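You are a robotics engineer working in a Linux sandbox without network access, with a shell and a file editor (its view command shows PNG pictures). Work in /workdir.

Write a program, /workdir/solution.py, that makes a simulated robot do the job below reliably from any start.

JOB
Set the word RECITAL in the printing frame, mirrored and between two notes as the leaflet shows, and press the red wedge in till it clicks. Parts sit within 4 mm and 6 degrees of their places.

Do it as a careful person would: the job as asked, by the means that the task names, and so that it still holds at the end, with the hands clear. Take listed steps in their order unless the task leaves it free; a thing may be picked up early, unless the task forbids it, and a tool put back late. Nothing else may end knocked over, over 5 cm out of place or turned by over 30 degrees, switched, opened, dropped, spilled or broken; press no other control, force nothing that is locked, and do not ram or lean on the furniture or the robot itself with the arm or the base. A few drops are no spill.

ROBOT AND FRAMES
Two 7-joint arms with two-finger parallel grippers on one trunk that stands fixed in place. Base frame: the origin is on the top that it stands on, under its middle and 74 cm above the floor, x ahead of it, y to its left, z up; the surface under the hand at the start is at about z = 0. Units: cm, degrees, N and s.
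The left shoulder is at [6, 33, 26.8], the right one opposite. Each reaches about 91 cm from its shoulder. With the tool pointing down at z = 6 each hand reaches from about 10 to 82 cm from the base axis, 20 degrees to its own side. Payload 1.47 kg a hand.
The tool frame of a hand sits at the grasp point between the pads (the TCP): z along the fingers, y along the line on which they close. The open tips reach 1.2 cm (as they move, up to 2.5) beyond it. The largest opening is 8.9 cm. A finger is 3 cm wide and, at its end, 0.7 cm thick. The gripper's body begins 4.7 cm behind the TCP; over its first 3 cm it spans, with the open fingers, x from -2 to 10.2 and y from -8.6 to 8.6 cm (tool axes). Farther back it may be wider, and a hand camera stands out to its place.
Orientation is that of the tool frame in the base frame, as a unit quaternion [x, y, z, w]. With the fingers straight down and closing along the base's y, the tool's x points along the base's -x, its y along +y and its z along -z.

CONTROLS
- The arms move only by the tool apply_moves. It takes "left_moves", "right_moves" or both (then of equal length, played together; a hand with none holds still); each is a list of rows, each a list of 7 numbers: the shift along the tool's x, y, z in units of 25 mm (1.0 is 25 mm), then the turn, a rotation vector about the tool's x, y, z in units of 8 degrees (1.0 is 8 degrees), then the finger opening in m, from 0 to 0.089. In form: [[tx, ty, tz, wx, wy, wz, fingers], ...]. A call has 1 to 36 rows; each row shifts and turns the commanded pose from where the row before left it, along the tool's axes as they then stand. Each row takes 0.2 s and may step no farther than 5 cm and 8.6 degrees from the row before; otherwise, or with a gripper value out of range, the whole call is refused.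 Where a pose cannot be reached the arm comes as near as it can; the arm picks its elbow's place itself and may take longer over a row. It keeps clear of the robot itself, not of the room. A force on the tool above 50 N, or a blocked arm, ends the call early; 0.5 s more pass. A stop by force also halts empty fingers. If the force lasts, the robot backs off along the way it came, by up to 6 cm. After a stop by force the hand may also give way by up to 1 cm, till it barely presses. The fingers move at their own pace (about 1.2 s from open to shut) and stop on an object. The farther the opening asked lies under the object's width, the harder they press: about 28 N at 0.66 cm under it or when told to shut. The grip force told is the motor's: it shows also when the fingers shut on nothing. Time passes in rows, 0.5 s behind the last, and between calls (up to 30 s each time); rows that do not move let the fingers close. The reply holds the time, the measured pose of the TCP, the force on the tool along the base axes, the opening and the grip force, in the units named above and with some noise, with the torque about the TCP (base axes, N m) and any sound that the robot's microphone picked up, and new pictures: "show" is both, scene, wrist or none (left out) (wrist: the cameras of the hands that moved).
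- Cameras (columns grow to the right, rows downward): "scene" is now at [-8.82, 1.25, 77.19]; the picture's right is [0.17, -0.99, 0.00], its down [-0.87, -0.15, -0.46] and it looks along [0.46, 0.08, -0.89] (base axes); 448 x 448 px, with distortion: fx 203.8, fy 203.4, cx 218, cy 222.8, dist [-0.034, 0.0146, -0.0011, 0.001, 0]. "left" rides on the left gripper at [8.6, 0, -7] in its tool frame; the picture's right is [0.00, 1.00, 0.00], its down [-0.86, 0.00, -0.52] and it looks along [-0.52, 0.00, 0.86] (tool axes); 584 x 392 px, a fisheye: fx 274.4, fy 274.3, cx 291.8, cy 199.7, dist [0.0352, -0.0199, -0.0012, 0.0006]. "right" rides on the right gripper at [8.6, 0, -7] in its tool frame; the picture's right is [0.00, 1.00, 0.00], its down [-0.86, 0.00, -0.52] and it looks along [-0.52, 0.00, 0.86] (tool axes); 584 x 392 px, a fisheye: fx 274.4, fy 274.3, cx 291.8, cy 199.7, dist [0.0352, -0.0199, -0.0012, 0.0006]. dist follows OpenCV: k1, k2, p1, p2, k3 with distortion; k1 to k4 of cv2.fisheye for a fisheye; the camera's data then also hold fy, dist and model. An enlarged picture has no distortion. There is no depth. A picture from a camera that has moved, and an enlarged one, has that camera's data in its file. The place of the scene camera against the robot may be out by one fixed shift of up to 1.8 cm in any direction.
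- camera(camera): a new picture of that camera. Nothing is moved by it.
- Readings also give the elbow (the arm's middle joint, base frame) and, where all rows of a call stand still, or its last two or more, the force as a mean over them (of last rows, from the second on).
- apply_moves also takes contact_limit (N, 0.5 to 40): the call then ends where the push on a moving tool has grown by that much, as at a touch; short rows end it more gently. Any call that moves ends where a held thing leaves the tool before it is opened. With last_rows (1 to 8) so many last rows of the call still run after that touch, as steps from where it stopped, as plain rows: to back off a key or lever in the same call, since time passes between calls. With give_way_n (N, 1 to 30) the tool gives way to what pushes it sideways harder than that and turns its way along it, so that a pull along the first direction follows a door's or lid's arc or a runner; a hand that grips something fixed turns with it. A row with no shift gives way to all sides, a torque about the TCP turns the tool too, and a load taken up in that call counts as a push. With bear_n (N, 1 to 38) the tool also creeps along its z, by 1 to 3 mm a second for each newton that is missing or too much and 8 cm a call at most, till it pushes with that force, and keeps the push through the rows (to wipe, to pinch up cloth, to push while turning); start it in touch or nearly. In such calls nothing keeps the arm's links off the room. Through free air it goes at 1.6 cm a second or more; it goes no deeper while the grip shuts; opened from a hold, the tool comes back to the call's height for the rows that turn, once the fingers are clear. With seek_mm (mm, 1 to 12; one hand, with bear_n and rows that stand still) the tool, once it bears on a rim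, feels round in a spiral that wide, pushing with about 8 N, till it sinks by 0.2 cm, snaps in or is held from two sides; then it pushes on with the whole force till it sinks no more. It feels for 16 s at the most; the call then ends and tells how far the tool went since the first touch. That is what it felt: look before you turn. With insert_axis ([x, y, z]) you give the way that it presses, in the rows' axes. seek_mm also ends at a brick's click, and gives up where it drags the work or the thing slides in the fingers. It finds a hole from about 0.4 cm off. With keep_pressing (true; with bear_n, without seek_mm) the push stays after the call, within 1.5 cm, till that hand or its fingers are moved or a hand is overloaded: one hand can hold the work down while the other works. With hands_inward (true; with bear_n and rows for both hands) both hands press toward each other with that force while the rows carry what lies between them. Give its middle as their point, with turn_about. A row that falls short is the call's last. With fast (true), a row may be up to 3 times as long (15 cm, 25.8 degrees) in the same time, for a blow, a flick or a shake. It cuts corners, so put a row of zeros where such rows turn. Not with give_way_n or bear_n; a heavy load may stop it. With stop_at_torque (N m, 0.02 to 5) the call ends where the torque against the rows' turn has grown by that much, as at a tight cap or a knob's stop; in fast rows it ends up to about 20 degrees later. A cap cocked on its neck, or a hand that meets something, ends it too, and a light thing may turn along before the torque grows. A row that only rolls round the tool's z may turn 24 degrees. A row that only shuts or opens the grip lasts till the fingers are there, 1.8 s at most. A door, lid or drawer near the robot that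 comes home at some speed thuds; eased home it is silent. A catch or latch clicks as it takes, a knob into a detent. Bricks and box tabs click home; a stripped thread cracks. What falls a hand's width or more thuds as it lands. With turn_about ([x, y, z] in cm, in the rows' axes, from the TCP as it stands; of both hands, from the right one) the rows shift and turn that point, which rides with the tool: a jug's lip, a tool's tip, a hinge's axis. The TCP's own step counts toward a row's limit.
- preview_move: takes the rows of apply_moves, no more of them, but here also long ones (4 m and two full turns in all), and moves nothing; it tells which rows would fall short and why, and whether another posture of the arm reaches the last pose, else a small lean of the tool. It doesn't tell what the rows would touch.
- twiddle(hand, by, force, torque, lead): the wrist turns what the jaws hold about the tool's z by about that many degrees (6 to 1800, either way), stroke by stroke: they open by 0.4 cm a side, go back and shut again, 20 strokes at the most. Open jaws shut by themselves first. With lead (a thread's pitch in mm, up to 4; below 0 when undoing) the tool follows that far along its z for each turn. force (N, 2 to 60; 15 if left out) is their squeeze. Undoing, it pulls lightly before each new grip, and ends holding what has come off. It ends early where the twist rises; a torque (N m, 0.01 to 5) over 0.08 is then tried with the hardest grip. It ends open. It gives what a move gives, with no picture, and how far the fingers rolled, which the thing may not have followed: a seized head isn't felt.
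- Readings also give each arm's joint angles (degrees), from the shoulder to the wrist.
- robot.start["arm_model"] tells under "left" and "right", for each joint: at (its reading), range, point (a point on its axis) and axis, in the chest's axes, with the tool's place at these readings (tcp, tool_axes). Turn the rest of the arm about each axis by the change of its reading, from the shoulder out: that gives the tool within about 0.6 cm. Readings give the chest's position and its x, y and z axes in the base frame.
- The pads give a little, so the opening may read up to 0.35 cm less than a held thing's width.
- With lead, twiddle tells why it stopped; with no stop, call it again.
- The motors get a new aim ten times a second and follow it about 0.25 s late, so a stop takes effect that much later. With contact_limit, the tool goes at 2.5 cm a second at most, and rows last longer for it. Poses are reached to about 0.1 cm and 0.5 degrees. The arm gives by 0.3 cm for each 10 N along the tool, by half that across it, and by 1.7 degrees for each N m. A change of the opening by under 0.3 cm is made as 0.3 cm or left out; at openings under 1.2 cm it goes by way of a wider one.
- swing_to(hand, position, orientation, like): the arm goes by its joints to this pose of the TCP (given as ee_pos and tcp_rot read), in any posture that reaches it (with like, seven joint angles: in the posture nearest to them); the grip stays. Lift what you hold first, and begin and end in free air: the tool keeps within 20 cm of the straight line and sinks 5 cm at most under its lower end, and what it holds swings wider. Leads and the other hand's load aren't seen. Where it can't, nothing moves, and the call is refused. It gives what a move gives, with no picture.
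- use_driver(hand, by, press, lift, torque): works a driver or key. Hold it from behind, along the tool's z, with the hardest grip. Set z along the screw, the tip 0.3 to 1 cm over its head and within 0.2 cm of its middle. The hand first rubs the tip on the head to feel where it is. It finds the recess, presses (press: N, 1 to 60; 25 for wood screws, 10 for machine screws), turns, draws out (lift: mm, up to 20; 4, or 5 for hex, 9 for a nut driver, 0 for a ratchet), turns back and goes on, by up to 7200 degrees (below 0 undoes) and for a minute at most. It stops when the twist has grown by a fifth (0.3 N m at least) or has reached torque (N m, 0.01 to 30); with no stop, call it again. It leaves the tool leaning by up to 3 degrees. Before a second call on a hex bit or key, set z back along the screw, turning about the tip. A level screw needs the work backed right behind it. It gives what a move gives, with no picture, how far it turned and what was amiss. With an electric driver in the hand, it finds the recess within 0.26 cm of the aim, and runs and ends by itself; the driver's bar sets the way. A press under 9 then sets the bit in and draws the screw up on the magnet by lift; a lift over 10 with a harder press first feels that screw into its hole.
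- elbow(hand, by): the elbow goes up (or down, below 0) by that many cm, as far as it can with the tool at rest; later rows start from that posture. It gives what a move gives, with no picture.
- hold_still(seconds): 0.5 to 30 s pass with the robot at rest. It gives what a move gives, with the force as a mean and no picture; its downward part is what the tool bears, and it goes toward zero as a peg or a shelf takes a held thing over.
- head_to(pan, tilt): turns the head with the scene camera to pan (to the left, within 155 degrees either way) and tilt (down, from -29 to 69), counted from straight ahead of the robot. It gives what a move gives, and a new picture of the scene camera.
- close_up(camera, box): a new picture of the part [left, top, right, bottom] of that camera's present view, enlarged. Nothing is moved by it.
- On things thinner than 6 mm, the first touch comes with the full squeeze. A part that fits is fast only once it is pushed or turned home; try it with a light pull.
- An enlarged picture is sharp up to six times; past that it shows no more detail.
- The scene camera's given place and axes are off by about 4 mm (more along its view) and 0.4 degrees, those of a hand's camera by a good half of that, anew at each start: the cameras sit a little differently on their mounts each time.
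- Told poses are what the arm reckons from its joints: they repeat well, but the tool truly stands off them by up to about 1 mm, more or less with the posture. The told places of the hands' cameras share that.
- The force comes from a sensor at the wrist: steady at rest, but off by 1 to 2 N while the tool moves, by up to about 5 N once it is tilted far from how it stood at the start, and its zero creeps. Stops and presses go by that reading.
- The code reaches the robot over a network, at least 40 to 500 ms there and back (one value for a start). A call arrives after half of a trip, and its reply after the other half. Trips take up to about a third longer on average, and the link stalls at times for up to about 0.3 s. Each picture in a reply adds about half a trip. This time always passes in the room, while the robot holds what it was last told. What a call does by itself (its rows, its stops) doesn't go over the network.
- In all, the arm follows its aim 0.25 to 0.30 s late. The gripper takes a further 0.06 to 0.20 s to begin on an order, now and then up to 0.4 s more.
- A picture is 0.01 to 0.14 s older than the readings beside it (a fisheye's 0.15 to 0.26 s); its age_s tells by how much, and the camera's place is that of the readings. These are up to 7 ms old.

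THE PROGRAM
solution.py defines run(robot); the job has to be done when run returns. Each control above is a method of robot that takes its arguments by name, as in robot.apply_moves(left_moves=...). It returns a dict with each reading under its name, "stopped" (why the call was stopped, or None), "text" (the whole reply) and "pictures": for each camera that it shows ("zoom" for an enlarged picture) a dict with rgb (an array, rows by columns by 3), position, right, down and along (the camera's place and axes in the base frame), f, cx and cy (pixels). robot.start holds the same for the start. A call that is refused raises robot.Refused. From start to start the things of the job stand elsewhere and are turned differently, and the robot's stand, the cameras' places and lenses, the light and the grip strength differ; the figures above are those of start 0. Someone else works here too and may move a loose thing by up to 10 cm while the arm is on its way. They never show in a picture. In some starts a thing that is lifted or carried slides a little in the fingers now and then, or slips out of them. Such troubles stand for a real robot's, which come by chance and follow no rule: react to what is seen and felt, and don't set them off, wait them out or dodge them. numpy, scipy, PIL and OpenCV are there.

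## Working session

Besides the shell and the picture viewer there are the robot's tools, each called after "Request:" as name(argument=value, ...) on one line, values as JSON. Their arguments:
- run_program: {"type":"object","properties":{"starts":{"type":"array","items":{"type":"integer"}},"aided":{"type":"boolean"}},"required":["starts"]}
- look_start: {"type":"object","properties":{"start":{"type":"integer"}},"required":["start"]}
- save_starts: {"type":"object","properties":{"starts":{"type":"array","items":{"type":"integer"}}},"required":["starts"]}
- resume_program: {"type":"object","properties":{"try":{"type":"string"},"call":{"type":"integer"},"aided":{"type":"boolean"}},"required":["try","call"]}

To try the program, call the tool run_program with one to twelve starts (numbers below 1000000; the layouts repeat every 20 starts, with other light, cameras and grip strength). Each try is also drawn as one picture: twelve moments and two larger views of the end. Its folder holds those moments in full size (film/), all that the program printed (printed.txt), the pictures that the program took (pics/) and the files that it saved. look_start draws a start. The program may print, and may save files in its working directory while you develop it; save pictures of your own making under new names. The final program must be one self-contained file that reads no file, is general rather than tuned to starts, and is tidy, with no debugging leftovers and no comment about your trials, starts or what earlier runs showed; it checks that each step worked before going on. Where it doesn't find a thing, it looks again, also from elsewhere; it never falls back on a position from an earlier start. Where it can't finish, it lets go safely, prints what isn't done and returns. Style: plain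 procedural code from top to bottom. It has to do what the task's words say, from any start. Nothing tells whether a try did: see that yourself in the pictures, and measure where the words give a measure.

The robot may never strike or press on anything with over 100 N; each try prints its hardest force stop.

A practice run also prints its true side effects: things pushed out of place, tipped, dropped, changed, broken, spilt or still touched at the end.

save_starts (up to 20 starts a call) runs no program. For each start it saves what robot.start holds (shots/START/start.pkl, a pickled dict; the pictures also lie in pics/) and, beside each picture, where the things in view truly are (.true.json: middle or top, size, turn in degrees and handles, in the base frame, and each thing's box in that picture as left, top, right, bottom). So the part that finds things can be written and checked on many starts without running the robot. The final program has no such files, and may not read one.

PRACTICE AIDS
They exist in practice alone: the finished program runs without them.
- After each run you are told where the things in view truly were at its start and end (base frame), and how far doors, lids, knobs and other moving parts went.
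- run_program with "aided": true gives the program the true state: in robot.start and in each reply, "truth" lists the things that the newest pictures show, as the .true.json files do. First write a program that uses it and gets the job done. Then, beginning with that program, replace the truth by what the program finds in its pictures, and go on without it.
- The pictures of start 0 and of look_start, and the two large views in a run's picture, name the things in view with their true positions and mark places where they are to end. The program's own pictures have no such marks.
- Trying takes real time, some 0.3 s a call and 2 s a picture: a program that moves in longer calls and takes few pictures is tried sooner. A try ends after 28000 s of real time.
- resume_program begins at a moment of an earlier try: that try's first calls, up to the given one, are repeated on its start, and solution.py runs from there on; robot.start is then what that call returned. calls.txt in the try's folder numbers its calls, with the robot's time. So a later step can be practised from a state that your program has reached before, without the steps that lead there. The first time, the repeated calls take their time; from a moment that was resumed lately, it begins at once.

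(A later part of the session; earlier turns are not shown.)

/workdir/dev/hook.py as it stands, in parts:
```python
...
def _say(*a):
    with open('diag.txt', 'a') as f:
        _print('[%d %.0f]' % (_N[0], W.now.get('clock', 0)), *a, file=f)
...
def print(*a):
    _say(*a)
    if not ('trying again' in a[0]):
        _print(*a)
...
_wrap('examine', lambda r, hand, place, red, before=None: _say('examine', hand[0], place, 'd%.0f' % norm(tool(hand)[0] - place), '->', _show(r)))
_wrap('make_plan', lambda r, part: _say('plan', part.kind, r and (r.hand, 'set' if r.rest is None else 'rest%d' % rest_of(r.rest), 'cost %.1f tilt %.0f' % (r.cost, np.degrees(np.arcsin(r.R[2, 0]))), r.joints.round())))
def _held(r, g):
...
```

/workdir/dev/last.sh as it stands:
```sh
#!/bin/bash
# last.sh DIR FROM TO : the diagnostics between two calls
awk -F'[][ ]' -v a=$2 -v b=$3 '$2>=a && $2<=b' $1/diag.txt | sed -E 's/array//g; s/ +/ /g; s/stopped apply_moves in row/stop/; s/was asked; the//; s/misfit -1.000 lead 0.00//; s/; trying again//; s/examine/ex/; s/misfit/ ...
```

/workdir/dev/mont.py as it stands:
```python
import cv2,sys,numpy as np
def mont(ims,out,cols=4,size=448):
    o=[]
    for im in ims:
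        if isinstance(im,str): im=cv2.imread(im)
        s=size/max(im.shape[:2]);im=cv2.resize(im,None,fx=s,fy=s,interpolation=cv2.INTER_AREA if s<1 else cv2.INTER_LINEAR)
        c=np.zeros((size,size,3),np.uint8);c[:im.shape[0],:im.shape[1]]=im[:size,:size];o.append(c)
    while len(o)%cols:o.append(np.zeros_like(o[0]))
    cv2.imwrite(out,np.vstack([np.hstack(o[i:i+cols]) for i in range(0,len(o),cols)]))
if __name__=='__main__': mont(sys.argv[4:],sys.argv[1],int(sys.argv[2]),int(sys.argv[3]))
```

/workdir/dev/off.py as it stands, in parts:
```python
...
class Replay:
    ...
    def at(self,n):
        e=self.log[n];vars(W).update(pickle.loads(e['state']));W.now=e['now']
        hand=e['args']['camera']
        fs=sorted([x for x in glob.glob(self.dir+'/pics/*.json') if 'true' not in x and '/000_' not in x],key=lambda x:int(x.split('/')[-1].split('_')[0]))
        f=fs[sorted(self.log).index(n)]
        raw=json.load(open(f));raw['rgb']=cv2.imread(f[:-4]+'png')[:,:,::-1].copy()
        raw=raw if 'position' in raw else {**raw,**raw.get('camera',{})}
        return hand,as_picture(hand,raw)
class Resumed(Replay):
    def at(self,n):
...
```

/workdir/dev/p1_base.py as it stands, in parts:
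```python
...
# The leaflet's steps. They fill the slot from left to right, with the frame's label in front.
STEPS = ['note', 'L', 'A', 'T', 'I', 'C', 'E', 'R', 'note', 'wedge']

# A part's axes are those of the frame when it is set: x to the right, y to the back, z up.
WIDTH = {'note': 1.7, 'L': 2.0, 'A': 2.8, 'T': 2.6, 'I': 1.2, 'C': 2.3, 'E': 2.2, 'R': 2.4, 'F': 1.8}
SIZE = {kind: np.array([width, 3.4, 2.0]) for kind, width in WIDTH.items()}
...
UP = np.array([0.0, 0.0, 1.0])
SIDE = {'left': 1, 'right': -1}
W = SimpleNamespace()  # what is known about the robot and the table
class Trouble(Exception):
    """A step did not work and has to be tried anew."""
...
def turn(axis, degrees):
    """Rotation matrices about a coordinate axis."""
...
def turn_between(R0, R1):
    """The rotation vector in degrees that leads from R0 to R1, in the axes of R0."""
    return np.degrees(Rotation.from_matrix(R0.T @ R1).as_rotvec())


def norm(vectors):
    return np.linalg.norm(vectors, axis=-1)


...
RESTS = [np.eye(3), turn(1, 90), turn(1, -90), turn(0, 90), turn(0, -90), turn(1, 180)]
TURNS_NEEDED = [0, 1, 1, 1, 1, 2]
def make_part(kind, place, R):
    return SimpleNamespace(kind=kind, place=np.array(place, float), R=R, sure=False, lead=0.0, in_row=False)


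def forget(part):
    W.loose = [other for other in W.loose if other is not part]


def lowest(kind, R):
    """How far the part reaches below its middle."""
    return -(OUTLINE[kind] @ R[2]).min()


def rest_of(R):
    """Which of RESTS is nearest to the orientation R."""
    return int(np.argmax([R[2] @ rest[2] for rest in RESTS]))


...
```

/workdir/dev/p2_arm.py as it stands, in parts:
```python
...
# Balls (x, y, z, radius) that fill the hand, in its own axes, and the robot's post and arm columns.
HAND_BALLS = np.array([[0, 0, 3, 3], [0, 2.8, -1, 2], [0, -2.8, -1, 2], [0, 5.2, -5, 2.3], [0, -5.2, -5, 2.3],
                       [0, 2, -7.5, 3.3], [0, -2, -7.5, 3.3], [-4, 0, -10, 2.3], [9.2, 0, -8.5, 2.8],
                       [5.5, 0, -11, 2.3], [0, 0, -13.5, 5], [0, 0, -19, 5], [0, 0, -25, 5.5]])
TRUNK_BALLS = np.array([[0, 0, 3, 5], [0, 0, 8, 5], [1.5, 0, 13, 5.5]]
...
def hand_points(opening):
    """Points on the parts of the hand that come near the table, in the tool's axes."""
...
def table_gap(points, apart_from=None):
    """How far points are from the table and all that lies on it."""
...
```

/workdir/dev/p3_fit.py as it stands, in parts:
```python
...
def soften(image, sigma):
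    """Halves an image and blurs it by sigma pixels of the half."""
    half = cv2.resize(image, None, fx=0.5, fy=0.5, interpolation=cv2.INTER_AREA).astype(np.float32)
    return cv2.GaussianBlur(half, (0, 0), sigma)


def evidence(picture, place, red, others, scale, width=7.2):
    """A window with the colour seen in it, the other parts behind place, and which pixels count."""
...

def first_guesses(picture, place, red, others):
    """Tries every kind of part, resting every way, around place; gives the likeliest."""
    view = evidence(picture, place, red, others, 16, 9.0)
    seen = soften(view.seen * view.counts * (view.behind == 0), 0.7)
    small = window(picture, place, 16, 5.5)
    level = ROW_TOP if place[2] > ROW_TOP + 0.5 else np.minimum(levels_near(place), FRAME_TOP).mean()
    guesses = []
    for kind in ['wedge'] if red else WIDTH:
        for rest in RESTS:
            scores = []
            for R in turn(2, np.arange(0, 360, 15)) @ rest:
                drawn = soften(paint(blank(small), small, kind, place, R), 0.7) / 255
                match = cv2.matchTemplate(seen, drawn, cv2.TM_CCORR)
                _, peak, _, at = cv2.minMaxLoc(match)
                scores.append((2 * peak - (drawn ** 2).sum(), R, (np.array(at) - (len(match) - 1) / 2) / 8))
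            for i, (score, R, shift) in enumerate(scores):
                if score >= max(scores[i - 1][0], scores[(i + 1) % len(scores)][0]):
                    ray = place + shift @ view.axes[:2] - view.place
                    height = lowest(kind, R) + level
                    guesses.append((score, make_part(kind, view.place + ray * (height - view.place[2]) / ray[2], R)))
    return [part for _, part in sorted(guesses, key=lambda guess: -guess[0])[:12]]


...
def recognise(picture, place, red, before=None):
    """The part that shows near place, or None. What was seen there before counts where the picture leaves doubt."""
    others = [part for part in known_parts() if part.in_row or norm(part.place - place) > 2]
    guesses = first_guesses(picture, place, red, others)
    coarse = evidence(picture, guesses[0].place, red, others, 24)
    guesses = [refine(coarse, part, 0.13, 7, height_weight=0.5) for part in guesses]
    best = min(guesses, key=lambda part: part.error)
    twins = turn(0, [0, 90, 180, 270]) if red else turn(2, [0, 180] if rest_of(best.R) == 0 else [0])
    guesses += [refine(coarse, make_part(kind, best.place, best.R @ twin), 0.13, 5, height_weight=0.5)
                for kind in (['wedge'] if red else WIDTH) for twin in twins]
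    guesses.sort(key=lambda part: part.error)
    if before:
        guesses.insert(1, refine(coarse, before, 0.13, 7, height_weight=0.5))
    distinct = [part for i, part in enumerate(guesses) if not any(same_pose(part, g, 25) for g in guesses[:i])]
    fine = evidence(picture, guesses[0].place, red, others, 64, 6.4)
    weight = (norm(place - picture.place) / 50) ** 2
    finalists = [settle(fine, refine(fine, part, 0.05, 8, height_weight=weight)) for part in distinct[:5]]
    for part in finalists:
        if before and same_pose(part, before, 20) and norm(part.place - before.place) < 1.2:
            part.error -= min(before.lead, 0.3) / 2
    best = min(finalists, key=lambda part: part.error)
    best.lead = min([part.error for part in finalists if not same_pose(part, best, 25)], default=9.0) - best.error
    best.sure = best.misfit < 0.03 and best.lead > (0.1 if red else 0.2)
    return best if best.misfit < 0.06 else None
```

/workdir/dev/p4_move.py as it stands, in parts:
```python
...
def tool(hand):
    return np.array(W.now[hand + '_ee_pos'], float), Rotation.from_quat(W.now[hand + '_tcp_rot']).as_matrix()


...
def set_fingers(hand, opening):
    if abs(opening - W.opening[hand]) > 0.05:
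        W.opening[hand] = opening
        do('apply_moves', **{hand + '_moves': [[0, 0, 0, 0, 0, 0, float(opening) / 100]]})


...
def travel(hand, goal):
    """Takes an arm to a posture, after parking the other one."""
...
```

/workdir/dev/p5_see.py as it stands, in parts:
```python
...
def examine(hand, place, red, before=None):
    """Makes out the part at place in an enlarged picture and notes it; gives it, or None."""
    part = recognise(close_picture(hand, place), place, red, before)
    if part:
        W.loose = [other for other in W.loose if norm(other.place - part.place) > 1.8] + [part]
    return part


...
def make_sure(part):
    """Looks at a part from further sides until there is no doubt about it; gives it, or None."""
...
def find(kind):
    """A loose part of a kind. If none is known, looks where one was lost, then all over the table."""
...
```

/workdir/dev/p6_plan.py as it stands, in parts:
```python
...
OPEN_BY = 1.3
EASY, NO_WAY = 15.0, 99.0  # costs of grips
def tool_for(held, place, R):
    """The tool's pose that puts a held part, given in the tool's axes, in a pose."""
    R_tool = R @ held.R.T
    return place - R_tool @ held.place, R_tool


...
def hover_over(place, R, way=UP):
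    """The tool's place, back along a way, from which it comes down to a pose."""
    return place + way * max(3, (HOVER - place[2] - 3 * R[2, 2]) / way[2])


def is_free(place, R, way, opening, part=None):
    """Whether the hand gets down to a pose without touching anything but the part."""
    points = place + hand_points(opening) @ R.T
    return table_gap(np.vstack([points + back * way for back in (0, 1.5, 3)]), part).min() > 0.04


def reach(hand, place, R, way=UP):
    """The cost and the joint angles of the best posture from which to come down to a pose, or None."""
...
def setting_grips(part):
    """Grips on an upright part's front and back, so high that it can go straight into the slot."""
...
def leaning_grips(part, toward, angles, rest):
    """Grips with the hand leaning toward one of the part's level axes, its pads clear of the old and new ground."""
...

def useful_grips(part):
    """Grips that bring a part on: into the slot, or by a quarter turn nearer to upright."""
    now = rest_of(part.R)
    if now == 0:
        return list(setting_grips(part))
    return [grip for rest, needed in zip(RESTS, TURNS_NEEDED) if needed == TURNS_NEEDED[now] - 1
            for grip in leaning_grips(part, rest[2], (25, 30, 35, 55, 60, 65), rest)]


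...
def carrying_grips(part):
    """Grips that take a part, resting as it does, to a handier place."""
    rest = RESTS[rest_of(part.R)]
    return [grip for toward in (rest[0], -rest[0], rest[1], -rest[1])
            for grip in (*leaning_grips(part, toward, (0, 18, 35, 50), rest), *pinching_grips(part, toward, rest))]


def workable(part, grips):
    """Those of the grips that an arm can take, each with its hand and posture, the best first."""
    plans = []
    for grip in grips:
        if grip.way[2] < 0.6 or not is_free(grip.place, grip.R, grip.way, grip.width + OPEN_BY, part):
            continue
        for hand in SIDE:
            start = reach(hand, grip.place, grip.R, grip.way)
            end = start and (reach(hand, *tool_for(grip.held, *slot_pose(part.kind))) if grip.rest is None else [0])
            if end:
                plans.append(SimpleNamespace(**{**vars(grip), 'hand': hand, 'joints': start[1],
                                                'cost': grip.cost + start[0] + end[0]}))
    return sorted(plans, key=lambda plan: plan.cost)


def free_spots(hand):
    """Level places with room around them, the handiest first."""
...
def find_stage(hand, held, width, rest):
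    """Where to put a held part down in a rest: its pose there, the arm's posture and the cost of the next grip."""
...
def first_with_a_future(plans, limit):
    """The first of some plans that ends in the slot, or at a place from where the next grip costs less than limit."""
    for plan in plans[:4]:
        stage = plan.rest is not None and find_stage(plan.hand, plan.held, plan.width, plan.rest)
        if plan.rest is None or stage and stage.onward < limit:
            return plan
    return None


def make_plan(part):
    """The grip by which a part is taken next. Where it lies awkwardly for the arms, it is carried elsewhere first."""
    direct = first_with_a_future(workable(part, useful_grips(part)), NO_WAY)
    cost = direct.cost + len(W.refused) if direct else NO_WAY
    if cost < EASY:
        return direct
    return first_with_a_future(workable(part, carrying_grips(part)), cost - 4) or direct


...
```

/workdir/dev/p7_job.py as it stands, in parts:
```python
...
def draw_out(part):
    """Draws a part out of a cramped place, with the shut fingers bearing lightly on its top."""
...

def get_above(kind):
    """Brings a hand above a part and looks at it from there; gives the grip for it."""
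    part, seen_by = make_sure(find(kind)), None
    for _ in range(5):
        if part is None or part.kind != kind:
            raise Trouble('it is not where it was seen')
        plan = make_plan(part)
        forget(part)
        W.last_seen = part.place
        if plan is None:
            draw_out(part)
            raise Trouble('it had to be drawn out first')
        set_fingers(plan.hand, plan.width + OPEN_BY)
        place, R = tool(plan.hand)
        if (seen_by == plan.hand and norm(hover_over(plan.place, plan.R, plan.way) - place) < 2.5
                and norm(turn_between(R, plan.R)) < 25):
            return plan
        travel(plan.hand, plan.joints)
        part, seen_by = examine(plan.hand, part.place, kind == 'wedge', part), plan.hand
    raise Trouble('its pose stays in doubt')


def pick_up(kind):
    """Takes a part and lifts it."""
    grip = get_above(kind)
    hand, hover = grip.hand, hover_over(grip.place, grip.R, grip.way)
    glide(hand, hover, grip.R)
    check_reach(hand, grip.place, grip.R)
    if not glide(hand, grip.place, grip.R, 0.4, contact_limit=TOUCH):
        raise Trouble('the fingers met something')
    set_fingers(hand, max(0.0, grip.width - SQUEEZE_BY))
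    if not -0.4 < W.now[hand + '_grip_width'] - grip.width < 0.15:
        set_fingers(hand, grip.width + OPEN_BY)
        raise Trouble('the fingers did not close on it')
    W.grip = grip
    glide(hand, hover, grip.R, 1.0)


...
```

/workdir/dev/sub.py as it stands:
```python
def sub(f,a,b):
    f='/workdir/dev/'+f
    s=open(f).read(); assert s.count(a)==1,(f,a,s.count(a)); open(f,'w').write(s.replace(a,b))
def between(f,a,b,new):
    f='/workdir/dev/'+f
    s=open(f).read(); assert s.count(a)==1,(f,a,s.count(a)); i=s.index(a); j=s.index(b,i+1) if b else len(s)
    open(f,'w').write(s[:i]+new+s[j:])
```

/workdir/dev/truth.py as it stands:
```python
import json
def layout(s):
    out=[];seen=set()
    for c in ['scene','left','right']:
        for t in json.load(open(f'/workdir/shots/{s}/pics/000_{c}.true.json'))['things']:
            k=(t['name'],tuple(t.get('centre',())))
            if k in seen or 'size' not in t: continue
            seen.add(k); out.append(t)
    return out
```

```bash
cd /workdir; dev/last.sh runs/019_start51 205 260 220; cat dev/mc.py; cat dev/t2.py
```

```text
[212 321] plan A ('left', 'rest1', 'cost 4.7 tilt 0', ([ 16., -16., -2., 155., -1., 42., -45.]))
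[213 321] ex l [38. 24.76 2. ] d9 -> A [37.87 24.84 2. ] yaw 119.5 rest 1 lean 0.0 mf 0.001 lead 0.19 TRUE [38.0, 24.7, 2.0] yaw 30.0 tilt 90
[213 321] plan A ('left', 'rest1', 'cost 4.8 tilt 0', ([ 18., -16., -3., 155., -1., 42., -45.]))
[222 340] stop 10 (left hand):  [38.08, 24.77, 4.18] [-0.1, -0.1, 0.3]
[224 346] plan A ('left', 'rest1', 'cost 4.7 tilt 0', ([ 16., -16., -2., 155., -1., 42., -45.]))
[225 346] ex l [38. 24.76 2. ] d9 -> A [38. 24.84 2. ] yaw 120.2 rest 1 lean 0.0 mf 0.001 lead 0.20 TRUE [38.1, 24.7, 2.0] yaw 31.0 tilt 90
[225 346] plan A ('left', 'rest1', 'cost 4.7 tilt 0', ([ 16., -16., -1., 154., -0., 41., -45.]))
[234 365] stop 9 (left hand):  c [37.97, 24.75, 4.21] [0.0, -0.2, -0.1]
[236 371] plan A ('left', 'rest1', 'cost 4.7 tilt 0', ([ 16., -16., -2., 155., -1., 42., -45.]))
[237 371] ex l [38. 24.76 2. ] d9 -> A [37.91 24.78 2. ] yaw 119.7 rest 1 lean 0.0 mf 0.001 lead 0.20 TRUE [38.0, 24.7, 2.0] yaw 31.0 tilt 90
[237 371] plan A ('left', 'rest1', 'cost 4.7 tilt 0', ([ 17., -16., -2., 155., -1., 42., -45.]))
[246 390] stop 10 (left hand):  [37.97, 24.77, 4.41] [0.3, 0.1, 0.4]
[248 395] plan A ('left', 'rest1', 'cost 4.7 tilt 0', ([ 16., -16., -2., 155., -1., 42., -45.]))
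[251 399] ex l [38. 24.76 2. ] d9 -> A [37.85 24.86 2. ] yaw 120.0 rest 1 lean 0.0 mf 0.001 lead 0.19 TRUE [38.0, 24.8, 2.0] yaw 29.0 tilt 90
[251 399] plan A ('left', 'rest1', 'cost 4.7 tilt 0', ([ 16., -16., -1., 155., -1., 42., -45.]))
import sys
src=open('/workdir/dev/t2.py').read().split("if __name__")[0];exec(src)
rng=np.random.default_rng(int(sys.argv[1]))
def solid(p): return to_world(p,lattice(*[np.linspace(-1,1,5)]*3)*SIZE[p.kind]/2)
def rested(k,xy,R):
    p=make_part(k,[*xy,0],R);g=ground(solid(p));p.place[2]=min(g.max(),0.6)+lowest(k,R);return p
def scenario():
    s=rng.integers(20);world(s);n=rng.integers(10)
    for k in STEPS[:n]:
        c=[p for p in W.loose if p.kind==k]
        if c: forget(c[0])
        p=make_part(k,*slot_pose(k));p.in_row=True;W.row.append(p)
    k=STEPS[n];c=[p for p in W.loose if p.kind==k]
    if not c: return scenario()
    forget(c[0]);t=rng.uniform();a=c[0].place*(1-t)+t*slot_pose(k)[0]
    R=turn(2,rng.uniform(0,360))@RESTS[rng.integers(6)]
    d=turn(2,rng.uniform(0,360))[:2,0];L=rng.uniform(0,15);part=None
    for x in np.arange(0,L+12,0.1):
        p=rested(k,a[:2]+d*x,R);pts=solid(p)
        free=table_gap(pts+0.05*UP).min()>-0.2 and outside_by(W.frame,FRAME_HALF,pts).min()>0 or (leaflet_gap(pts).min()>0 and table_gap(pts+0.05*UP).min()==(leaflet_gap(pts+0.05*UP)-0.7).min())
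        free=free and (cdist(pts,TRUNK_BALLS[:,:3])-TRUNK_BALLS[:,3]).min()>0
        if free: part=p
        if part and (not free or x>L): break
    return (s,part) if part else scenario()
if __name__=='__main__':
  bad=0;N=int(sys.argv[2])
  for i in range(N):
    s,part=scenario();t0=time.time()
    plan=make_plan(part)
    if not plan:
        bad+=1;pts=solid(part)
        dr=plan_drag(part) if 'plan_drag' in globals() else None
        print('layout',s,part.kind,part.place,'rest',rest_of(part.R),'frame %.1f leaflet %.1f parts %.1f'%(outside_by(W.frame,FRAME_HALF,pts).min(),leaflet_gap(pts).min(),min([norm(p.place-part.place) for p in W.loose]+[99])),'%.1fs'%(time.time()-t0),dr and (dr.hand,dr.shift),flush=True)
  print(bad,'of',N)
exec(open('/workdir/dev/off.py').read())
KN={'music':'note','red':'wedge'}
def world(s):
    L=layout(s)
    g=lambda n:[t for t in L if n in t['name']]
    W.frame=flat_thing(*g('frame')[0]['centre'][:2],g('frame')[0]['yaw'])
    W.leaflet=flat_thing(*g('leaflet')[0]['centre'][:2],g('leaflet')[0]['yaw'])
    W.boards=[flat_thing(*t['centre'][:2],t['yaw']+90) for t in g('board')]
    W.middle=W.frame.place[1];W.refused=[];W.row=[];W.loose=[];W.blocked=[]
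    W.now={h+'_joint angles':PARKED for h in SIDE}
    for t in L:
        n=t['name'].split()
        k=KN.get(n[0]) or (n[1].upper() if n[0]=='letter' else None)
        if not k: continue
        R=turn(2,t['yaw'])
        if t['tilt']>45: R=R@turn(1,90)
        z=t['foot_top_z'][0]+lowest(k,R)
        if 3<t['tilt']%90<87: z=0.6+lowest(k,R)
        W.loose.append(make_part(k,[*t['centre'][:2],z],R))
if __name__=='__main__':
  for s in map(int,sys.argv[1:]):
    world(s)
    print('layout',s,W.frame.place)
    for k in STEPS:
        c=[p for p in W.loose if p.kind==k]
        if not c:
            print('  ',k,'not in truth');p=make_part(k,*slot_pose(k));p.in_row=True;W.row.append(p);continue
        part=c[0];txt=''
        t0=time.time()
        for it in range(4):
            plan=make_plan(part)
            if not plan: txt+=' NO PLAN %s'%part.place;break
            h=plan.hand
            r=find_route(h,PARKED,plan.joints,False)
            txt+=' | %s %s c%.1f tilt%.0f q%s r%s'%(h[0],'set' if plan.rest is None else 'flip' if rest_of(plan.rest)!=rest_of(part.R) else 'CARRY',plan.cost,np.degrees(np.arcsin(plan.R[2,0])),plan.joints.astype(int),r and len(r))
            forget(part)
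            if plan.rest is None:
                q=reach(h,*tool_for(plan.held,*slot_pose(k)))[1]
                r=find_route(h,plan.joints,q,False);txt+=' slot %s r%s'%(q.astype(int),r and len(r));break
            st=find_stage(h,plan.held,plan.width,plan.rest);part,q=st.part,st.joints;W.loose.append(part)
            r=find_route(h,plan.joints,q,False);txt+=' stage %s r%s'%(part.place,r and len(r))
        forget(part)
        p=make_part(k,*slot_pose(k));p.in_row=True;W.row.append(p)
        print('  ',k,'%.1fs'%(time.time()-t0),c[0].place[:2],txt)
```

```bash
cd /workdir; cat > /tmp/a.py <<'P'
exec(open('/workdir/dev/off.py').read())
r=Replay(19,'51')
hand,pic=r.at(213)
part=recognise(pic,np.array([38,24.76,2]),False)
print(part.kind,part.place,rest_of(part.R))
print([ (p.kind,p.place) for p in W.loose], W.blocked, len(W.refused), W.middle,[b.place for b in W.boards])
plans=workable(part,useful_grips(part))
for p in plans:
    t=time.time()
    st=find_stage(p.hand,p.held,p.width,p.rest)
    print(p.hand,'%.1f'%p.cost,'tilt %.0f'%np.degrees(np.arcsin(p.R[2,0])),p.held.place,st and (st.part.place,st.cost,st.onward),'%.1fs'%(time.time()-t))
p=plans[0]
for spot in free_spots(p.hand)[:60:4][:3]:
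    for R in turn(2, np.arange(0, 360, 60)) @ p.rest:
        staged = make_part('A', spot + lowest('A', R) * UP, R)
        pose = tool_for(p.held, staged.place, R)
        pts=pose[0]+0.3*UP+hand_points(p.width+OPEN_BY)@pose[1].T
        print(spot, is_free(pose[0] + 0.3 * UP, pose[1], UP, p.width + OPEN_BY), table_gap(pts).min(), hand_points(p.width+OPEN_BY)[table_gap(pts).argmin()], reach(p.hand,*pose) is not None, pose[1][2])
P
python3 /tmp/a.py
```

```text
A [37.94 24.71  2.  ] 1
[('T', array([16.7 , 21.13,  1.  ])), ('R', array([22.05, 11.57,  1.46])), ('note', array([29.17, 27.31,  1.6 ])), ('I', array([30.14, 12.57,  1.6 ])), ('E', array([ 32.85, -40.64,   1.  ])), ('F', array([33.48, 16.83,  1.6 ])), ('C', array([ 38.88, -21.24,   1.6 ])), ('wedge', array([ 28.75, -32.98,   1.4 ]))] [] 0 -3.24444444444446 [array([33.  , 20.53,  0.  ]), array([ 34. , -26.8,   0. ])]
left 9.9 tilt 25 [0.08 0.   2.28] None 0.4s
left 10.2 tilt -25 [-0.08  0.    2.28] None 0.4s
left 11.7 tilt 25 [0.08 0.   2.28] None 0.4s
left 12.0 tilt -25 [-0.08  0.    2.28] None 0.4s
left 12.7 tilt -30 [-0.1   0.    2.29] (array([38.  , 24.76,  1.6 ]), np.float64(4.957319049274394), np.float64(8.421512410654802)) 0.1s
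left 12.7 tilt 30 [0.1  0.   2.29] None 0.5s
left 14.3 tilt 55 [-0.06  0.    2.51] (array([38.  , 24.76,  1.6 ]), np.float64(2.9628618767775845), np.float64(7.454473458186069)) 0.1s
left 15.6 tilt -35 [-0.11  0.    2.3 ] (array([38.  , 24.76,  1.6 ]), np.float64(4.8556429439553135), np.float64(8.421512410654802)) 0.1s
left 15.9 tilt 35 [0.11 0.   2.3 ] None 0.5s
left 17.1 tilt -35 [0.01 0.   2.47] (array([38.  , 24.76,  1.6 ]), np.float64(4.851816157045358), np.float64(8.421512410654802)) 0.1s
left 17.4 tilt 35 [-0.01  0.    2.47] None 0.4s
left 17.7 tilt -30 [-0.05  0.    2.37] (array([38.  , 24.76,  1.6 ]), np.float64(4.955997858059778), np.float64(8.421512410654802)) 0.1s
left 17.9 tilt 30 [0.05 0.   2.37] None 0.4s
left 22.4 tilt 60 [-0.13  0.    2.54] (array([38.  , 24.76,  1.6 ]), np.float64(2.870150570451811), np.float64(7.454473458186069)) 0.1s
left 22.7 tilt 55 [-0.31  0.    2.68] (array([38.  , 24.76,  1.6 ]), np.float64(2.9485458796857587), np.float64(7.287660277433021)) 0.1s
left 23.7 tilt 65 [-0.46  0.    2.68] (array([38.  , 24.76,  1.6 ]), np.float64(2.7927286885146274), np.float64(7.454473458186069)) 0.1s
left 23.7 tilt 60 [-0.39  0.    2.69] (array([38.  , 24.76,  1.6 ]), np.float64(2.875815327897172), np.float64(7.454473458186069)) 0.1s
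[38.   24.76  0.6 ] False -4.040732381225857 [11.2  0.  -7.5] False [-0.91  0.   -0.42]
[38.   24.76  0.6 ] False -4.040732381225857 [11.2  0.  -7.5] False [-0.91  0.   -0.42]
[38.   24.76  0.6 ] False -4.040732381225857 [11.2  0.  -7.5] False [-0.91  0.   -0.42]
[38.   24.76  0.6 ] False -4.040732381225857 [11.2  0.  -7.5] False [-0.91  0.   -0.42]
[38.   24.76  0.6 ] False -4.040732381225857 [11.2  0.  -7.5] False [-0.91  0.   -0.42]
[38.   24.76  0.6 ] False -4.040732381225857 [11.2  0.  -7.5] False [-0.91  0.   -0.42]
[40.   20.76  0.6 ] False -4.040732381225857 [11.2  0.  -7.5] False [-0.91  0.   -0.42]
[40.   20.76  0.6 ] False -4.040732381225857 [11.2  0.  -7.5] False [-0.91  0.   -0.42]
[40.   20.76  0.6 ] False -4.040732381225857 [11.2  0.  -7.5] False [-0.91  0.   -0.42]
[40.   20.76  0.6 ] False -4.040732381225857 [11.2  0.  -7.5] False [-0.91  0.   -0.42]
[40.   20.76  0.6 ] False -4.040732381225857 [11.2  0.  -7.5] False [-0.91  0.   -0.42]
[40.   20.76  0.6 ] False -4.040732381225857 [11.2  0.  -7.5] False [-0.91  0.   -0.42]
[38.   34.76  0.  ] False -4.640732381225858 [11.2  0.  -7.5] False [-0.91  0.   -0.42]
[38.   34.76  0.  ] False -4.640732381225858 [11.2  0.  -7.5] False [-0.91  0.   -0.42]
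[38.   34.76  0.  ] False -4.640732381225858 [11.2  0.  -7.5] False [-0.91  0.   -0.42]
[38.   34.76  0.  ] False -4.640732381225858 [11.2  0.  -7.5] False [-0.91  0.   -0.42]
[38.   34.76  0.  ] False -4.640732381225858 [11.2  0.  -7.5] False [-0.91  0.   -0.42]
[38.   34.76  0.  ] False -4.640732381225858 [11.2  0.  -7.5] False [-0.91  0.   -0.42]
```

```bash
cd /workdir; cp -r dev /tmp/dev_before_fix; cat > /tmp/e.py <<'P'
import sys; sys.path.insert(0,'/workdir/dev')
from sub import *
# 1: grips whose end pose would put the hand into the table are left out
sub('p6_plan.py','''def useful_grips(part):
    """Grips that bring a part on: into the slot, or by a quarter turn nearer to upright."""
    now = rest_of(part.R)
    if now == 0:
        return list(setting_grips(part))
    return [grip for rest, needed in zip(RESTS, TURNS_NEEDED) if needed == TURNS_NEEDED[now] - 1
            for grip in leaning_grips(part, rest[2], (25, 30, 35, 55, 60, 65), rest)]
''','''def ends_above_ground(grip):
    """Whether the hand stays off level ground when it has put the part down in the grip's rest."""
    place, R = tool_for(grip.held, lowest(grip.held.kind, grip.rest) * UP, grip.rest)
    return place[2] + (hand_points(grip.width + OPEN_BY) @ R[2]).min() > -0.25


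def useful_grips(part):
    """Grips that bring a part on: into the slot, or by a quarter turn nearer to upright."""
    now = rest_of(part.R)
    if now == 0:
        return list(setting_grips(part))
    return [grip for rest, needed in zip(RESTS, TURNS_NEEDED) if needed == TURNS_NEEDED[now] - 1
            for grip in leaning_grips(part, rest[2], (25, 30, 35, 55, 60, 65), rest) if ends_above_ground(grip)]
''')
sub('p6_plan.py','for plan in plans[:4]:','for plan in plans[:6]:')
# 2: grips under the hand
sub('p6_plan.py','''def workable(part, grips):
    """Those of the grips that an arm can take, each with its hand and posture, the best first."""
    plans = []
    for grip in grips:
        if grip.way[2] < 0.6 or not is_free(grip.place, grip.R, grip.way, grip.width + OPEN_BY, part):
            continue
        for hand in SIDE:
''','''def is_under(hand, grip):
    place, R = tool(hand)
    return norm(hover_over(grip.place, grip.R, grip.way) - place) < 2.5 and norm(turn_between(R, grip.R)) < 25


def workable(part, grips, under=None):
    """Those of the grips that an arm can take, each with its hand and posture, the best first.

    If a hand is named, only the grips count that lie right under it.
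    """
    plans = []
    for grip in grips:
        hands = SIDE if under is None else [under] * int(is_under(under, grip))
        if not hands or grip.way[2] < 0.6 or not is_free(grip.place, grip.R, grip.way, grip.width + OPEN_BY, part):
            continue
        for hand in hands:
''')
sub('p6_plan.py','''def make_plan(part):''','''def make_plan(part, under=None):''')
sub('p6_plan.py','workable(part, useful_grips(part)), NO_WAY)','workable(part, useful_grips(part), under), NO_WAY)')
sub('p6_plan.py','workable(part, carrying_grips(part)), cost - 4)','workable(part, carrying_grips(part), under), cost - 4)')
between('p7_job.py','def get_above(kind):','def pick_up(','''def get_above(kind):
    """Brings a hand above a part and looks at it from there; gives the grip for it."""
    part, hand = make_sure(find(kind)), None
    for _ in range(5):
        if part is None or part.kind != kind:
            raise Trouble('it is not where it was seen')
        from_here = hand and make_plan(part, hand)
        plan = from_here or make_plan(part)
        forget(part)
        W.last_seen = part.place
        if plan is None:
            draw_out(part)
            raise Trouble('it had to be drawn out first')
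        hand = plan.hand
        set_fingers(hand, plan.width + OPEN_BY)
        if from_here:
            return plan
        travel(hand, plan.joints)
        part = examine(hand, part.place, kind == 'wedge', part)
    raise Trouble('its pose stays in doubt')


''')
sub('hook.py',"lambda r, part: _say('plan',","lambda r, part, under=None: _say('plan', under,")
# 3
sub('p2_arm.py','''HAND_BALLS = np.array([[0, 0, 3, 3], [0, 2.8, -1, 2], [0, -2.8, -1, 2], [0, 5.2, -5, 2.3], [0, -5.2, -5, 2.3],
                       [0, 2, -7.5, 3.3], [0, -2, -7.5, 3.3], [-4, 0, -10, 2.3], [9.2, 0, -8.5, 2.8],
                       [5.5, 0, -11, 2.3], [0, 0, -13.5, 5], [0, 0, -19, 5], [0, 0, -25, 5.5]])''',
'''HAND_BALLS = np.array([[0, 0, 4.5, 1.5], [0, 0, 2.3, 2], [0, 2.8, -1, 2], [0, -2.8, -1, 2], [0, 5.2, -5, 2.3],
                       [0, -5.2, -5, 2.3], [0, 2, -7.5, 3.3], [0, -2, -7.5, 3.3], [-4, 0, -10, 2.3],
                       [9.2, 0, -8.5, 2.8], [5.5, 0, -11, 2.3], [0, 0, -13.5, 5], [0, 0, -19, 5], [0, 0, -25, 5.5]])''')
# 4
sub('p1_base.py',"""'R', 'note', 'wedge']
""","""'R', 'note', 'wedge']
STOCK = STEPS + ['F']
""")
sub('p3_fit.py','''def first_guesses(picture, place, red, others):
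    """Tries every kind of part, resting every way, around place; gives the likeliest."""
    view = evidence(picture, place, red, others, 16, 9.0)
    seen = soften(view.seen * view.counts * (view.behind == 0), 0.7)
''','''def unaccounted(parts):
    """The kinds of which there are more on the table than among some parts."""
    return [kind for kind in SIZE if STOCK.count(kind) > sum(part.kind == kind for part in parts)]


def first_guesses(picture, place, kinds, others):
    """Tries some kinds of part, resting every way, around place; gives the likeliest."""
    view = evidence(picture, place, 'wedge' in kinds, others, 16, 9.0)
    seen = soften(view.seen * view.counts * np.where(view.behind, 0.4, 1), 0.7)
''')
sub('p3_fit.py',"""    for kind in ['wedge'] if red else WIDTH:
        for rest in RESTS:""","""    for kind in kinds:
        for rest in RESTS:""")
sub('p3_fit.py','''    guesses = first_guesses(picture, place, red, others)
''','''    kinds = ['wedge'] if red else [kind for kind in unaccounted(W.row) if kind in WIDTH]
    guesses = first_guesses(picture, place, kinds, others)
''')
sub('p3_fit.py',"""for kind in (['wedge'] if red else WIDTH) for twin in twins]""","""for kind in kinds for twin in twins]""")
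sub('p3_fit.py','''    for part in finalists:
        if before''','''    for part in finalists:
        if part.kind not in unaccounted([other for other in others if other.sure]):
            part.error += 0.25
        if before''')
P
python3 /tmp/e.py; dev/last.sh runs/019_start44 0 9999 200 | tail -60
```

```text
[405 659] ex r [ 25.18 -32.76 1.4 ] d12 -> wedge [ 25.06 -32.86 1.4 ] yaw 63.3 rest 1 lean 0.0 mf 0.001 lead 0.10 TRUE [25.1, -32.9, 1.4] yaw -118.0 tilt 90
[412 668] ex l [39. -2.63 1.8 ] d29 -> A [36.38 -3.19 3.66] yaw -131.5 rest 3 lean 22.9 mf 0.027 lead 0.05 TRUE [33.3, -5.6, 1.9] yaw -144.0 tilt 0
[418 678] ex r [36.49 -3.28 3.71] d12 -> F [35.95 -2.73 5.09] yaw 31.9 rest 4 lean 43.7 mf 0.007 lead 0.00 TRUE [33.2, 10.6, 1.8] yaw -92.0 tilt 0
[423 687] ex l [36.04 -2.81 5.17] d12 -> L [36.47 -3.5 4.96] yaw -39.6 rest 3 lean 27.8 mf 0.019 lead 0.01 TRUE [35.3, -4.2, 1.9] yaw -144.0 tilt 0
[426 692] ex l [36.56 -3.4 5.03] d12 -> I [36.72 -3.26 4.36] yaw 137.6 rest 0 lean 33.3 mf 0.043 lead 0.03 TRUE [36.8, -3.3, 3.6] yaw -156.0 tilt 90
[431 700] ex r [36.78 -3.31 4.23] d12 -> I [36.7 -3.28 3.63] yaw 132.2 rest 1 lean 0.0 mf 0.041 lead 0.00 TRUE [36.8, -3.3, 3.6] yaw -156.0 tilt 90
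[434 705] ex r [36.8 -3.39 3.63] d12 -> F [36.06 -2.64 5.09] yaw 30.3 rest 4 lean 45.1 mf 0.005 lead 0.00 TRUE [33.2, 10.6, 1.8] yaw -92.0 tilt 0
[440 716] ex l [36.15 -2.72 5.18] d12 -> F [36.47 -3.46 3.93] yaw 142.9 rest 1 lean 0.0 mf 0.031 lead 0.01 TRUE [33.2, 10.6, 1.8] yaw -92.0 tilt 0
[443 722] ex l [36.59 -3.55 3.93] d12 -> I [36.74 -3.32 4.51] yaw 132.5 rest 0 lean 28.8 mf 0.040 lead 0.03 TRUE [36.8, -3.3, 3.6] yaw -156.0 tilt 90
[448 729] ex r [36.8 -3.35 4.37] d12 -> None
[448 729] setting the I: it is not where it was seen
[455 739] ex l [39.2 -2.43 1.8 ] d28 -> A [36.42 -3.32 3.64] yaw -130.9 rest 3 lean 18.6 mf 0.032 lead 0.09 TRUE [33.3, -5.6, 1.9] yaw -144.0 tilt 0
[461 751] ex r [36.54 -3.41 3.69] d12 -> F [35.95 -2.74 5.08] yaw 31.7 rest 4 lean 43.8 mf 0.007 lead 0.00 TRUE [33.2, 10.6, 1.8] yaw -92.0 tilt 0
[467 761] ex l [36.04 -2.82 5.17] d12 -> F [36.54 -3.54 3.93] yaw 146.6 rest 1 lean 0.0 mf 0.029 lead 0.04 TRUE [33.2, 10.6, 1.8] yaw -92.0 tilt 0
[470 766] ex l [36.67 -3.62 3.93] d12 -> I [36.39 -2.94 3.66] yaw 137.8 rest 0 lean 27.9 mf 0.047 lead 0.03 TRUE [36.8, -3.3, 3.6] yaw -156.0 tilt 90
[475 774] ex r [36.45 -2.99 3.53] d12 -> I [36.63 -3.28 3.63] yaw 137.2 rest 1 lean 0.0 mf 0.005 lead 0.03 TRUE [36.8, -3.3, 3.6] yaw -156.0 tilt 90
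[478 779] ex r [36.74 -3.38 3.63] d12 -> F [35.99 -2.7 5.09] yaw 30.0 rest 4 lean 45.2 mf 0.005 lead 0.00 TRUE [33.2, 10.6, 1.8] yaw -92.0 tilt 0
[483 788] ex l [36.08 -2.78 5.17] d12 -> F [36.5 -3.52 3.93] yaw 144.3 rest 1 lean 0.0 mf 0.023 lead 0.03 TRUE [33.2, 10.6, 1.8] yaw -92.0 tilt 0
[486 793] ex l [36.62 -3.6 3.93] d12 -> I [36.75 -3.27 4.47] yaw 133.4 rest 0 lean 27.3 mf 0.041 lead 0.03 TRUE [36.8, -3.3, 3.6] yaw -156.0 tilt 90
[492 803] ex r [36.81 -3.3 4.34] d12 -> F [37.12 -3.06 5.2 ] yaw -40.7 rest 3 lean 34.7 mf 0.007 lead 0.00 TRUE [33.2, 10.6, 1.8] yaw -92.0 tilt 0
[492 803] setting the I: it is not where it was seen
[501 818] ex l [37.22 -2.98 5.12] d12 -> L [36.52 -3.43 4.93] yaw -40.6 rest 3 lean 26.0 mf 0.022 lead 0.01 TRUE [35.3, -4.2, 1.9] yaw -144.0 tilt 0
[504 823] ex l [36.61 -3.33 5. ] d12 -> I [36.77 -3.31 4.54] yaw 130.1 rest 0 lean 30.8 mf 0.036 lead 0.02 TRUE [36.8, -3.3, 3.6] yaw -156.0 tilt 90
[507 828] ex l [36.84 -3.35 4.41] d12 -> E [37.07 -3.14 5.11] yaw -45.7 rest 3 lean 33.4 mf 0.014 lead 0.00 TRUE [41.0, -38.8, 1.8] yaw 107.0 tilt 0
[512 837] ex r [37.16 -3.05 5.03] d12 -> F [36.13 -2.65 5.1 ] yaw 30.2 rest 4 lean 44.6 mf 0.006 lead 0.00 TRUE [33.2, 10.6, 1.8] yaw -92.0 tilt 0
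[524 856] ex r [36.23 -2.73 5.18] d12 -> F [36.01 -2.69 5.1 ] yaw 31.4 rest 4 lean 44.0 mf 0.006 lead 0.00 TRUE [33.2, 10.6, 1.8] yaw -92.0 tilt 0
[530 866] ex l [36.1 -2.77 5.18] d12 -> note [36.51 -3.63 5.04] yaw -45.7 rest 3 lean 28.5 mf 0.013 lead 0.00 TRUE [36.8, -3.1, 1.9] yaw -144.0 tilt 0
[533 871] ex l [36.6 -3.52 5.11] d12 -> I [36.73 -3.27 4.47] yaw 132.8 rest 0 lean 31.8 mf 0.037 lead 0.02 TRUE [36.8, -3.3, 3.6] yaw -156.0 tilt 90
[538 879] ex r [36.79 -3.32 4.34] d12 -> None
[547 891] ex l [39. -2.63 1.8 ] d29 -> A [36.37 -3.2 3.67] yaw -131.4 rest 3 lean 23.1 mf 0.027 lead 0.06 TRUE [33.3, -5.6, 1.9] yaw -144.0 tilt 0
[553 901] ex r [36.48 -3.28 3.72] d12 -> F [35.95 -2.7 5.09] yaw 31.7 rest 4 lean 43.7 mf 0.007 lead 0.00 TRUE [33.2, 10.6, 1.8] yaw -92.0 tilt 0
[560 912] ex l [36.04 -2.78 5.17] d12 -> note [36.56 -3.66 5.04] yaw -45.6 rest 3 lean 28.1 mf 0.013 lead 0.00 TRUE [36.8, -3.1, 1.9] yaw -144.0 tilt 0
[563 918] ex l [36.65 -3.56 5.1 ] d12 -> I [36.39 -2.97 3.63] yaw 138.1 rest 0 lean 32.5 mf 0.046 lead 0.02 TRUE [36.8, -3.3, 3.6] yaw -156.0 tilt 90
[568 925] ex r [36.45 -3.03 3.51] d12 -> I [36.62 -3.22 3.63] yaw 135.4 rest 1 lean 0.0 mf 0.004 lead 0.06 TRUE [36.8, -3.3, 3.6] yaw -156.0 tilt 90
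[571 930] ex r [36.73 -3.33 3.63] d12 -> F [36.04 -2.63 5.09] yaw 30.6 rest 4 lean 44.8 mf 0.007 lead 0.00 TRUE [33.2, 10.6, 1.8] yaw -92.0 tilt 0
[577 940] ex l [36.13 -2.72 5.18] d12 -> note [36.46 -3.63 5.06] yaw -46.6 rest 3 lean 28.8 mf 0.011 lead 0.01 TRUE [36.8, -3.1, 1.9] yaw -144.0 tilt 0
[580 945] ex l [36.54 -3.53 5.12] d12 -> I [36.72 -3.29 4.47] yaw 133.1 rest 0 lean 31.6 mf 0.038 lead 0.02 TRUE [36.8, -3.3, 3.6] yaw -156.0 tilt 90
[585 952] ex r [36.78 -3.34 4.34] d12 -> I [36.72 -3.29 3.63] yaw 132.0 rest 1 lean 0.0 mf 0.035 lead 0.02 TRUE [36.8, -3.3, 3.6] yaw -156.0 tilt 90
[585 952] plan I ('right', 'rest0', 'cost 6.7 tilt -30', ([ 40., 10., 19., 129., -38., 58., -48.]))
[589 958] ex r [36.82 -3.4 3.63] d7 -> I [37. -3.54 3.37] yaw -43.4 rest 0 lean 16.0 mf 0.011 lead 0.01 TRUE [36.8, -3.3, 3.6] yaw -156.0 tilt 90
[589 958] plan I ('left', 'set', 'cost 8.1 tilt -16', ([36., 28., 15., 98., -5., 71., 9.]))
[596 970] ex l [36.97 -3.52 3.23] d9 -> None
[596 970] setting the I: it is not where it was seen
[600 976] ex l [39.2 -2.43 1.8 ] d27 -> None
[603 982] ex l [39.2 -2.43 1.8 ] d12 -> None
[622 1010] REFUSED swing_to it found no way there; nothing moved [ 65.95 -2.41 15.68 114.88 14.75 59.18 -60. ]
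[625 1014] REFUSED swing_to it found no way there; nothing moved [ 65.95 -2.41 15.68 114.88 14.75 59.18 -60. ]
[628 1017] REFUSED swing_to it found no way there; nothing moved [ 65.95 -2.41 15.68 114.88 14.75 59.18 -60. ]
[633 1023] ex r [37.6 1.57 1.8 ] d54 -> None
[646 1042] ex r [42.6 0.77 1.8 ] d64 -> L [39.75 -1.5 2.21] yaw 109.0 rest 0 lean 45.5 mf 0.012 lead 0.04 TRUE [35.3, -4.2, 1.9] yaw -144.0 tilt 0
[672 1083] ex l [39.67 -1.57 2.11] d12 -> None
[682 1099] ex r [38. -0.23 1.8 ] d33 -> None
[685 1104] ex r [38. -0.23 1.8 ] d12 -> None
[697 1120] ex r [41. -2.03 1.8 ] d47 -> E [35.19 -3.35 4.13] yaw 138.5 rest 1 lean 0.0 mf 0.013 lead 0.01 TRUE [41.0, -38.8, 1.8] yaw 107.0 tilt 0
[702 1129] ex r [35.31 -3.45 4.13] d12 -> note [35.92 -2.72 5.05] yaw -150.6 rest 3 lean 45.6 mf 0.006 lead 0.00 TRUE [36.8, -3.1, 1.9] yaw -144.0 tilt 0
[708 1139] ex l [36.01 -2.8 5.14] d12 -> note [36.52 -3.63 5.05] yaw -45.8 rest 3 lean 28.4 mf 0.013 lead 0.03 TRUE [36.8, -3.1, 1.9] yaw -144.0 tilt 0
[711 1144] ex l [36.6 -3.53 5.11] d12 -> I [36.71 -3.29 4.47] yaw 133.3 rest 0 lean 30.0 mf 0.040 lead 0.03 TRUE [36.8, -3.3, 3.6] yaw -156.0 tilt 90
[716 1152] ex r [36.77 -3.33 4.34] d12 -> F [37.15 -3.04 5.21] yaw -40.8 rest 3 lean 33.4 mf 0.004 lead 0.01 TRUE [33.2, 10.6, 1.8] yaw -92.0 tilt 0
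[756 1212] Not done: the I was not found. Still to set: ['I', 'C', 'E', 'R', 'note', 'wedge']. The wedge has clicked: False.
[758 1216] real time 969
```

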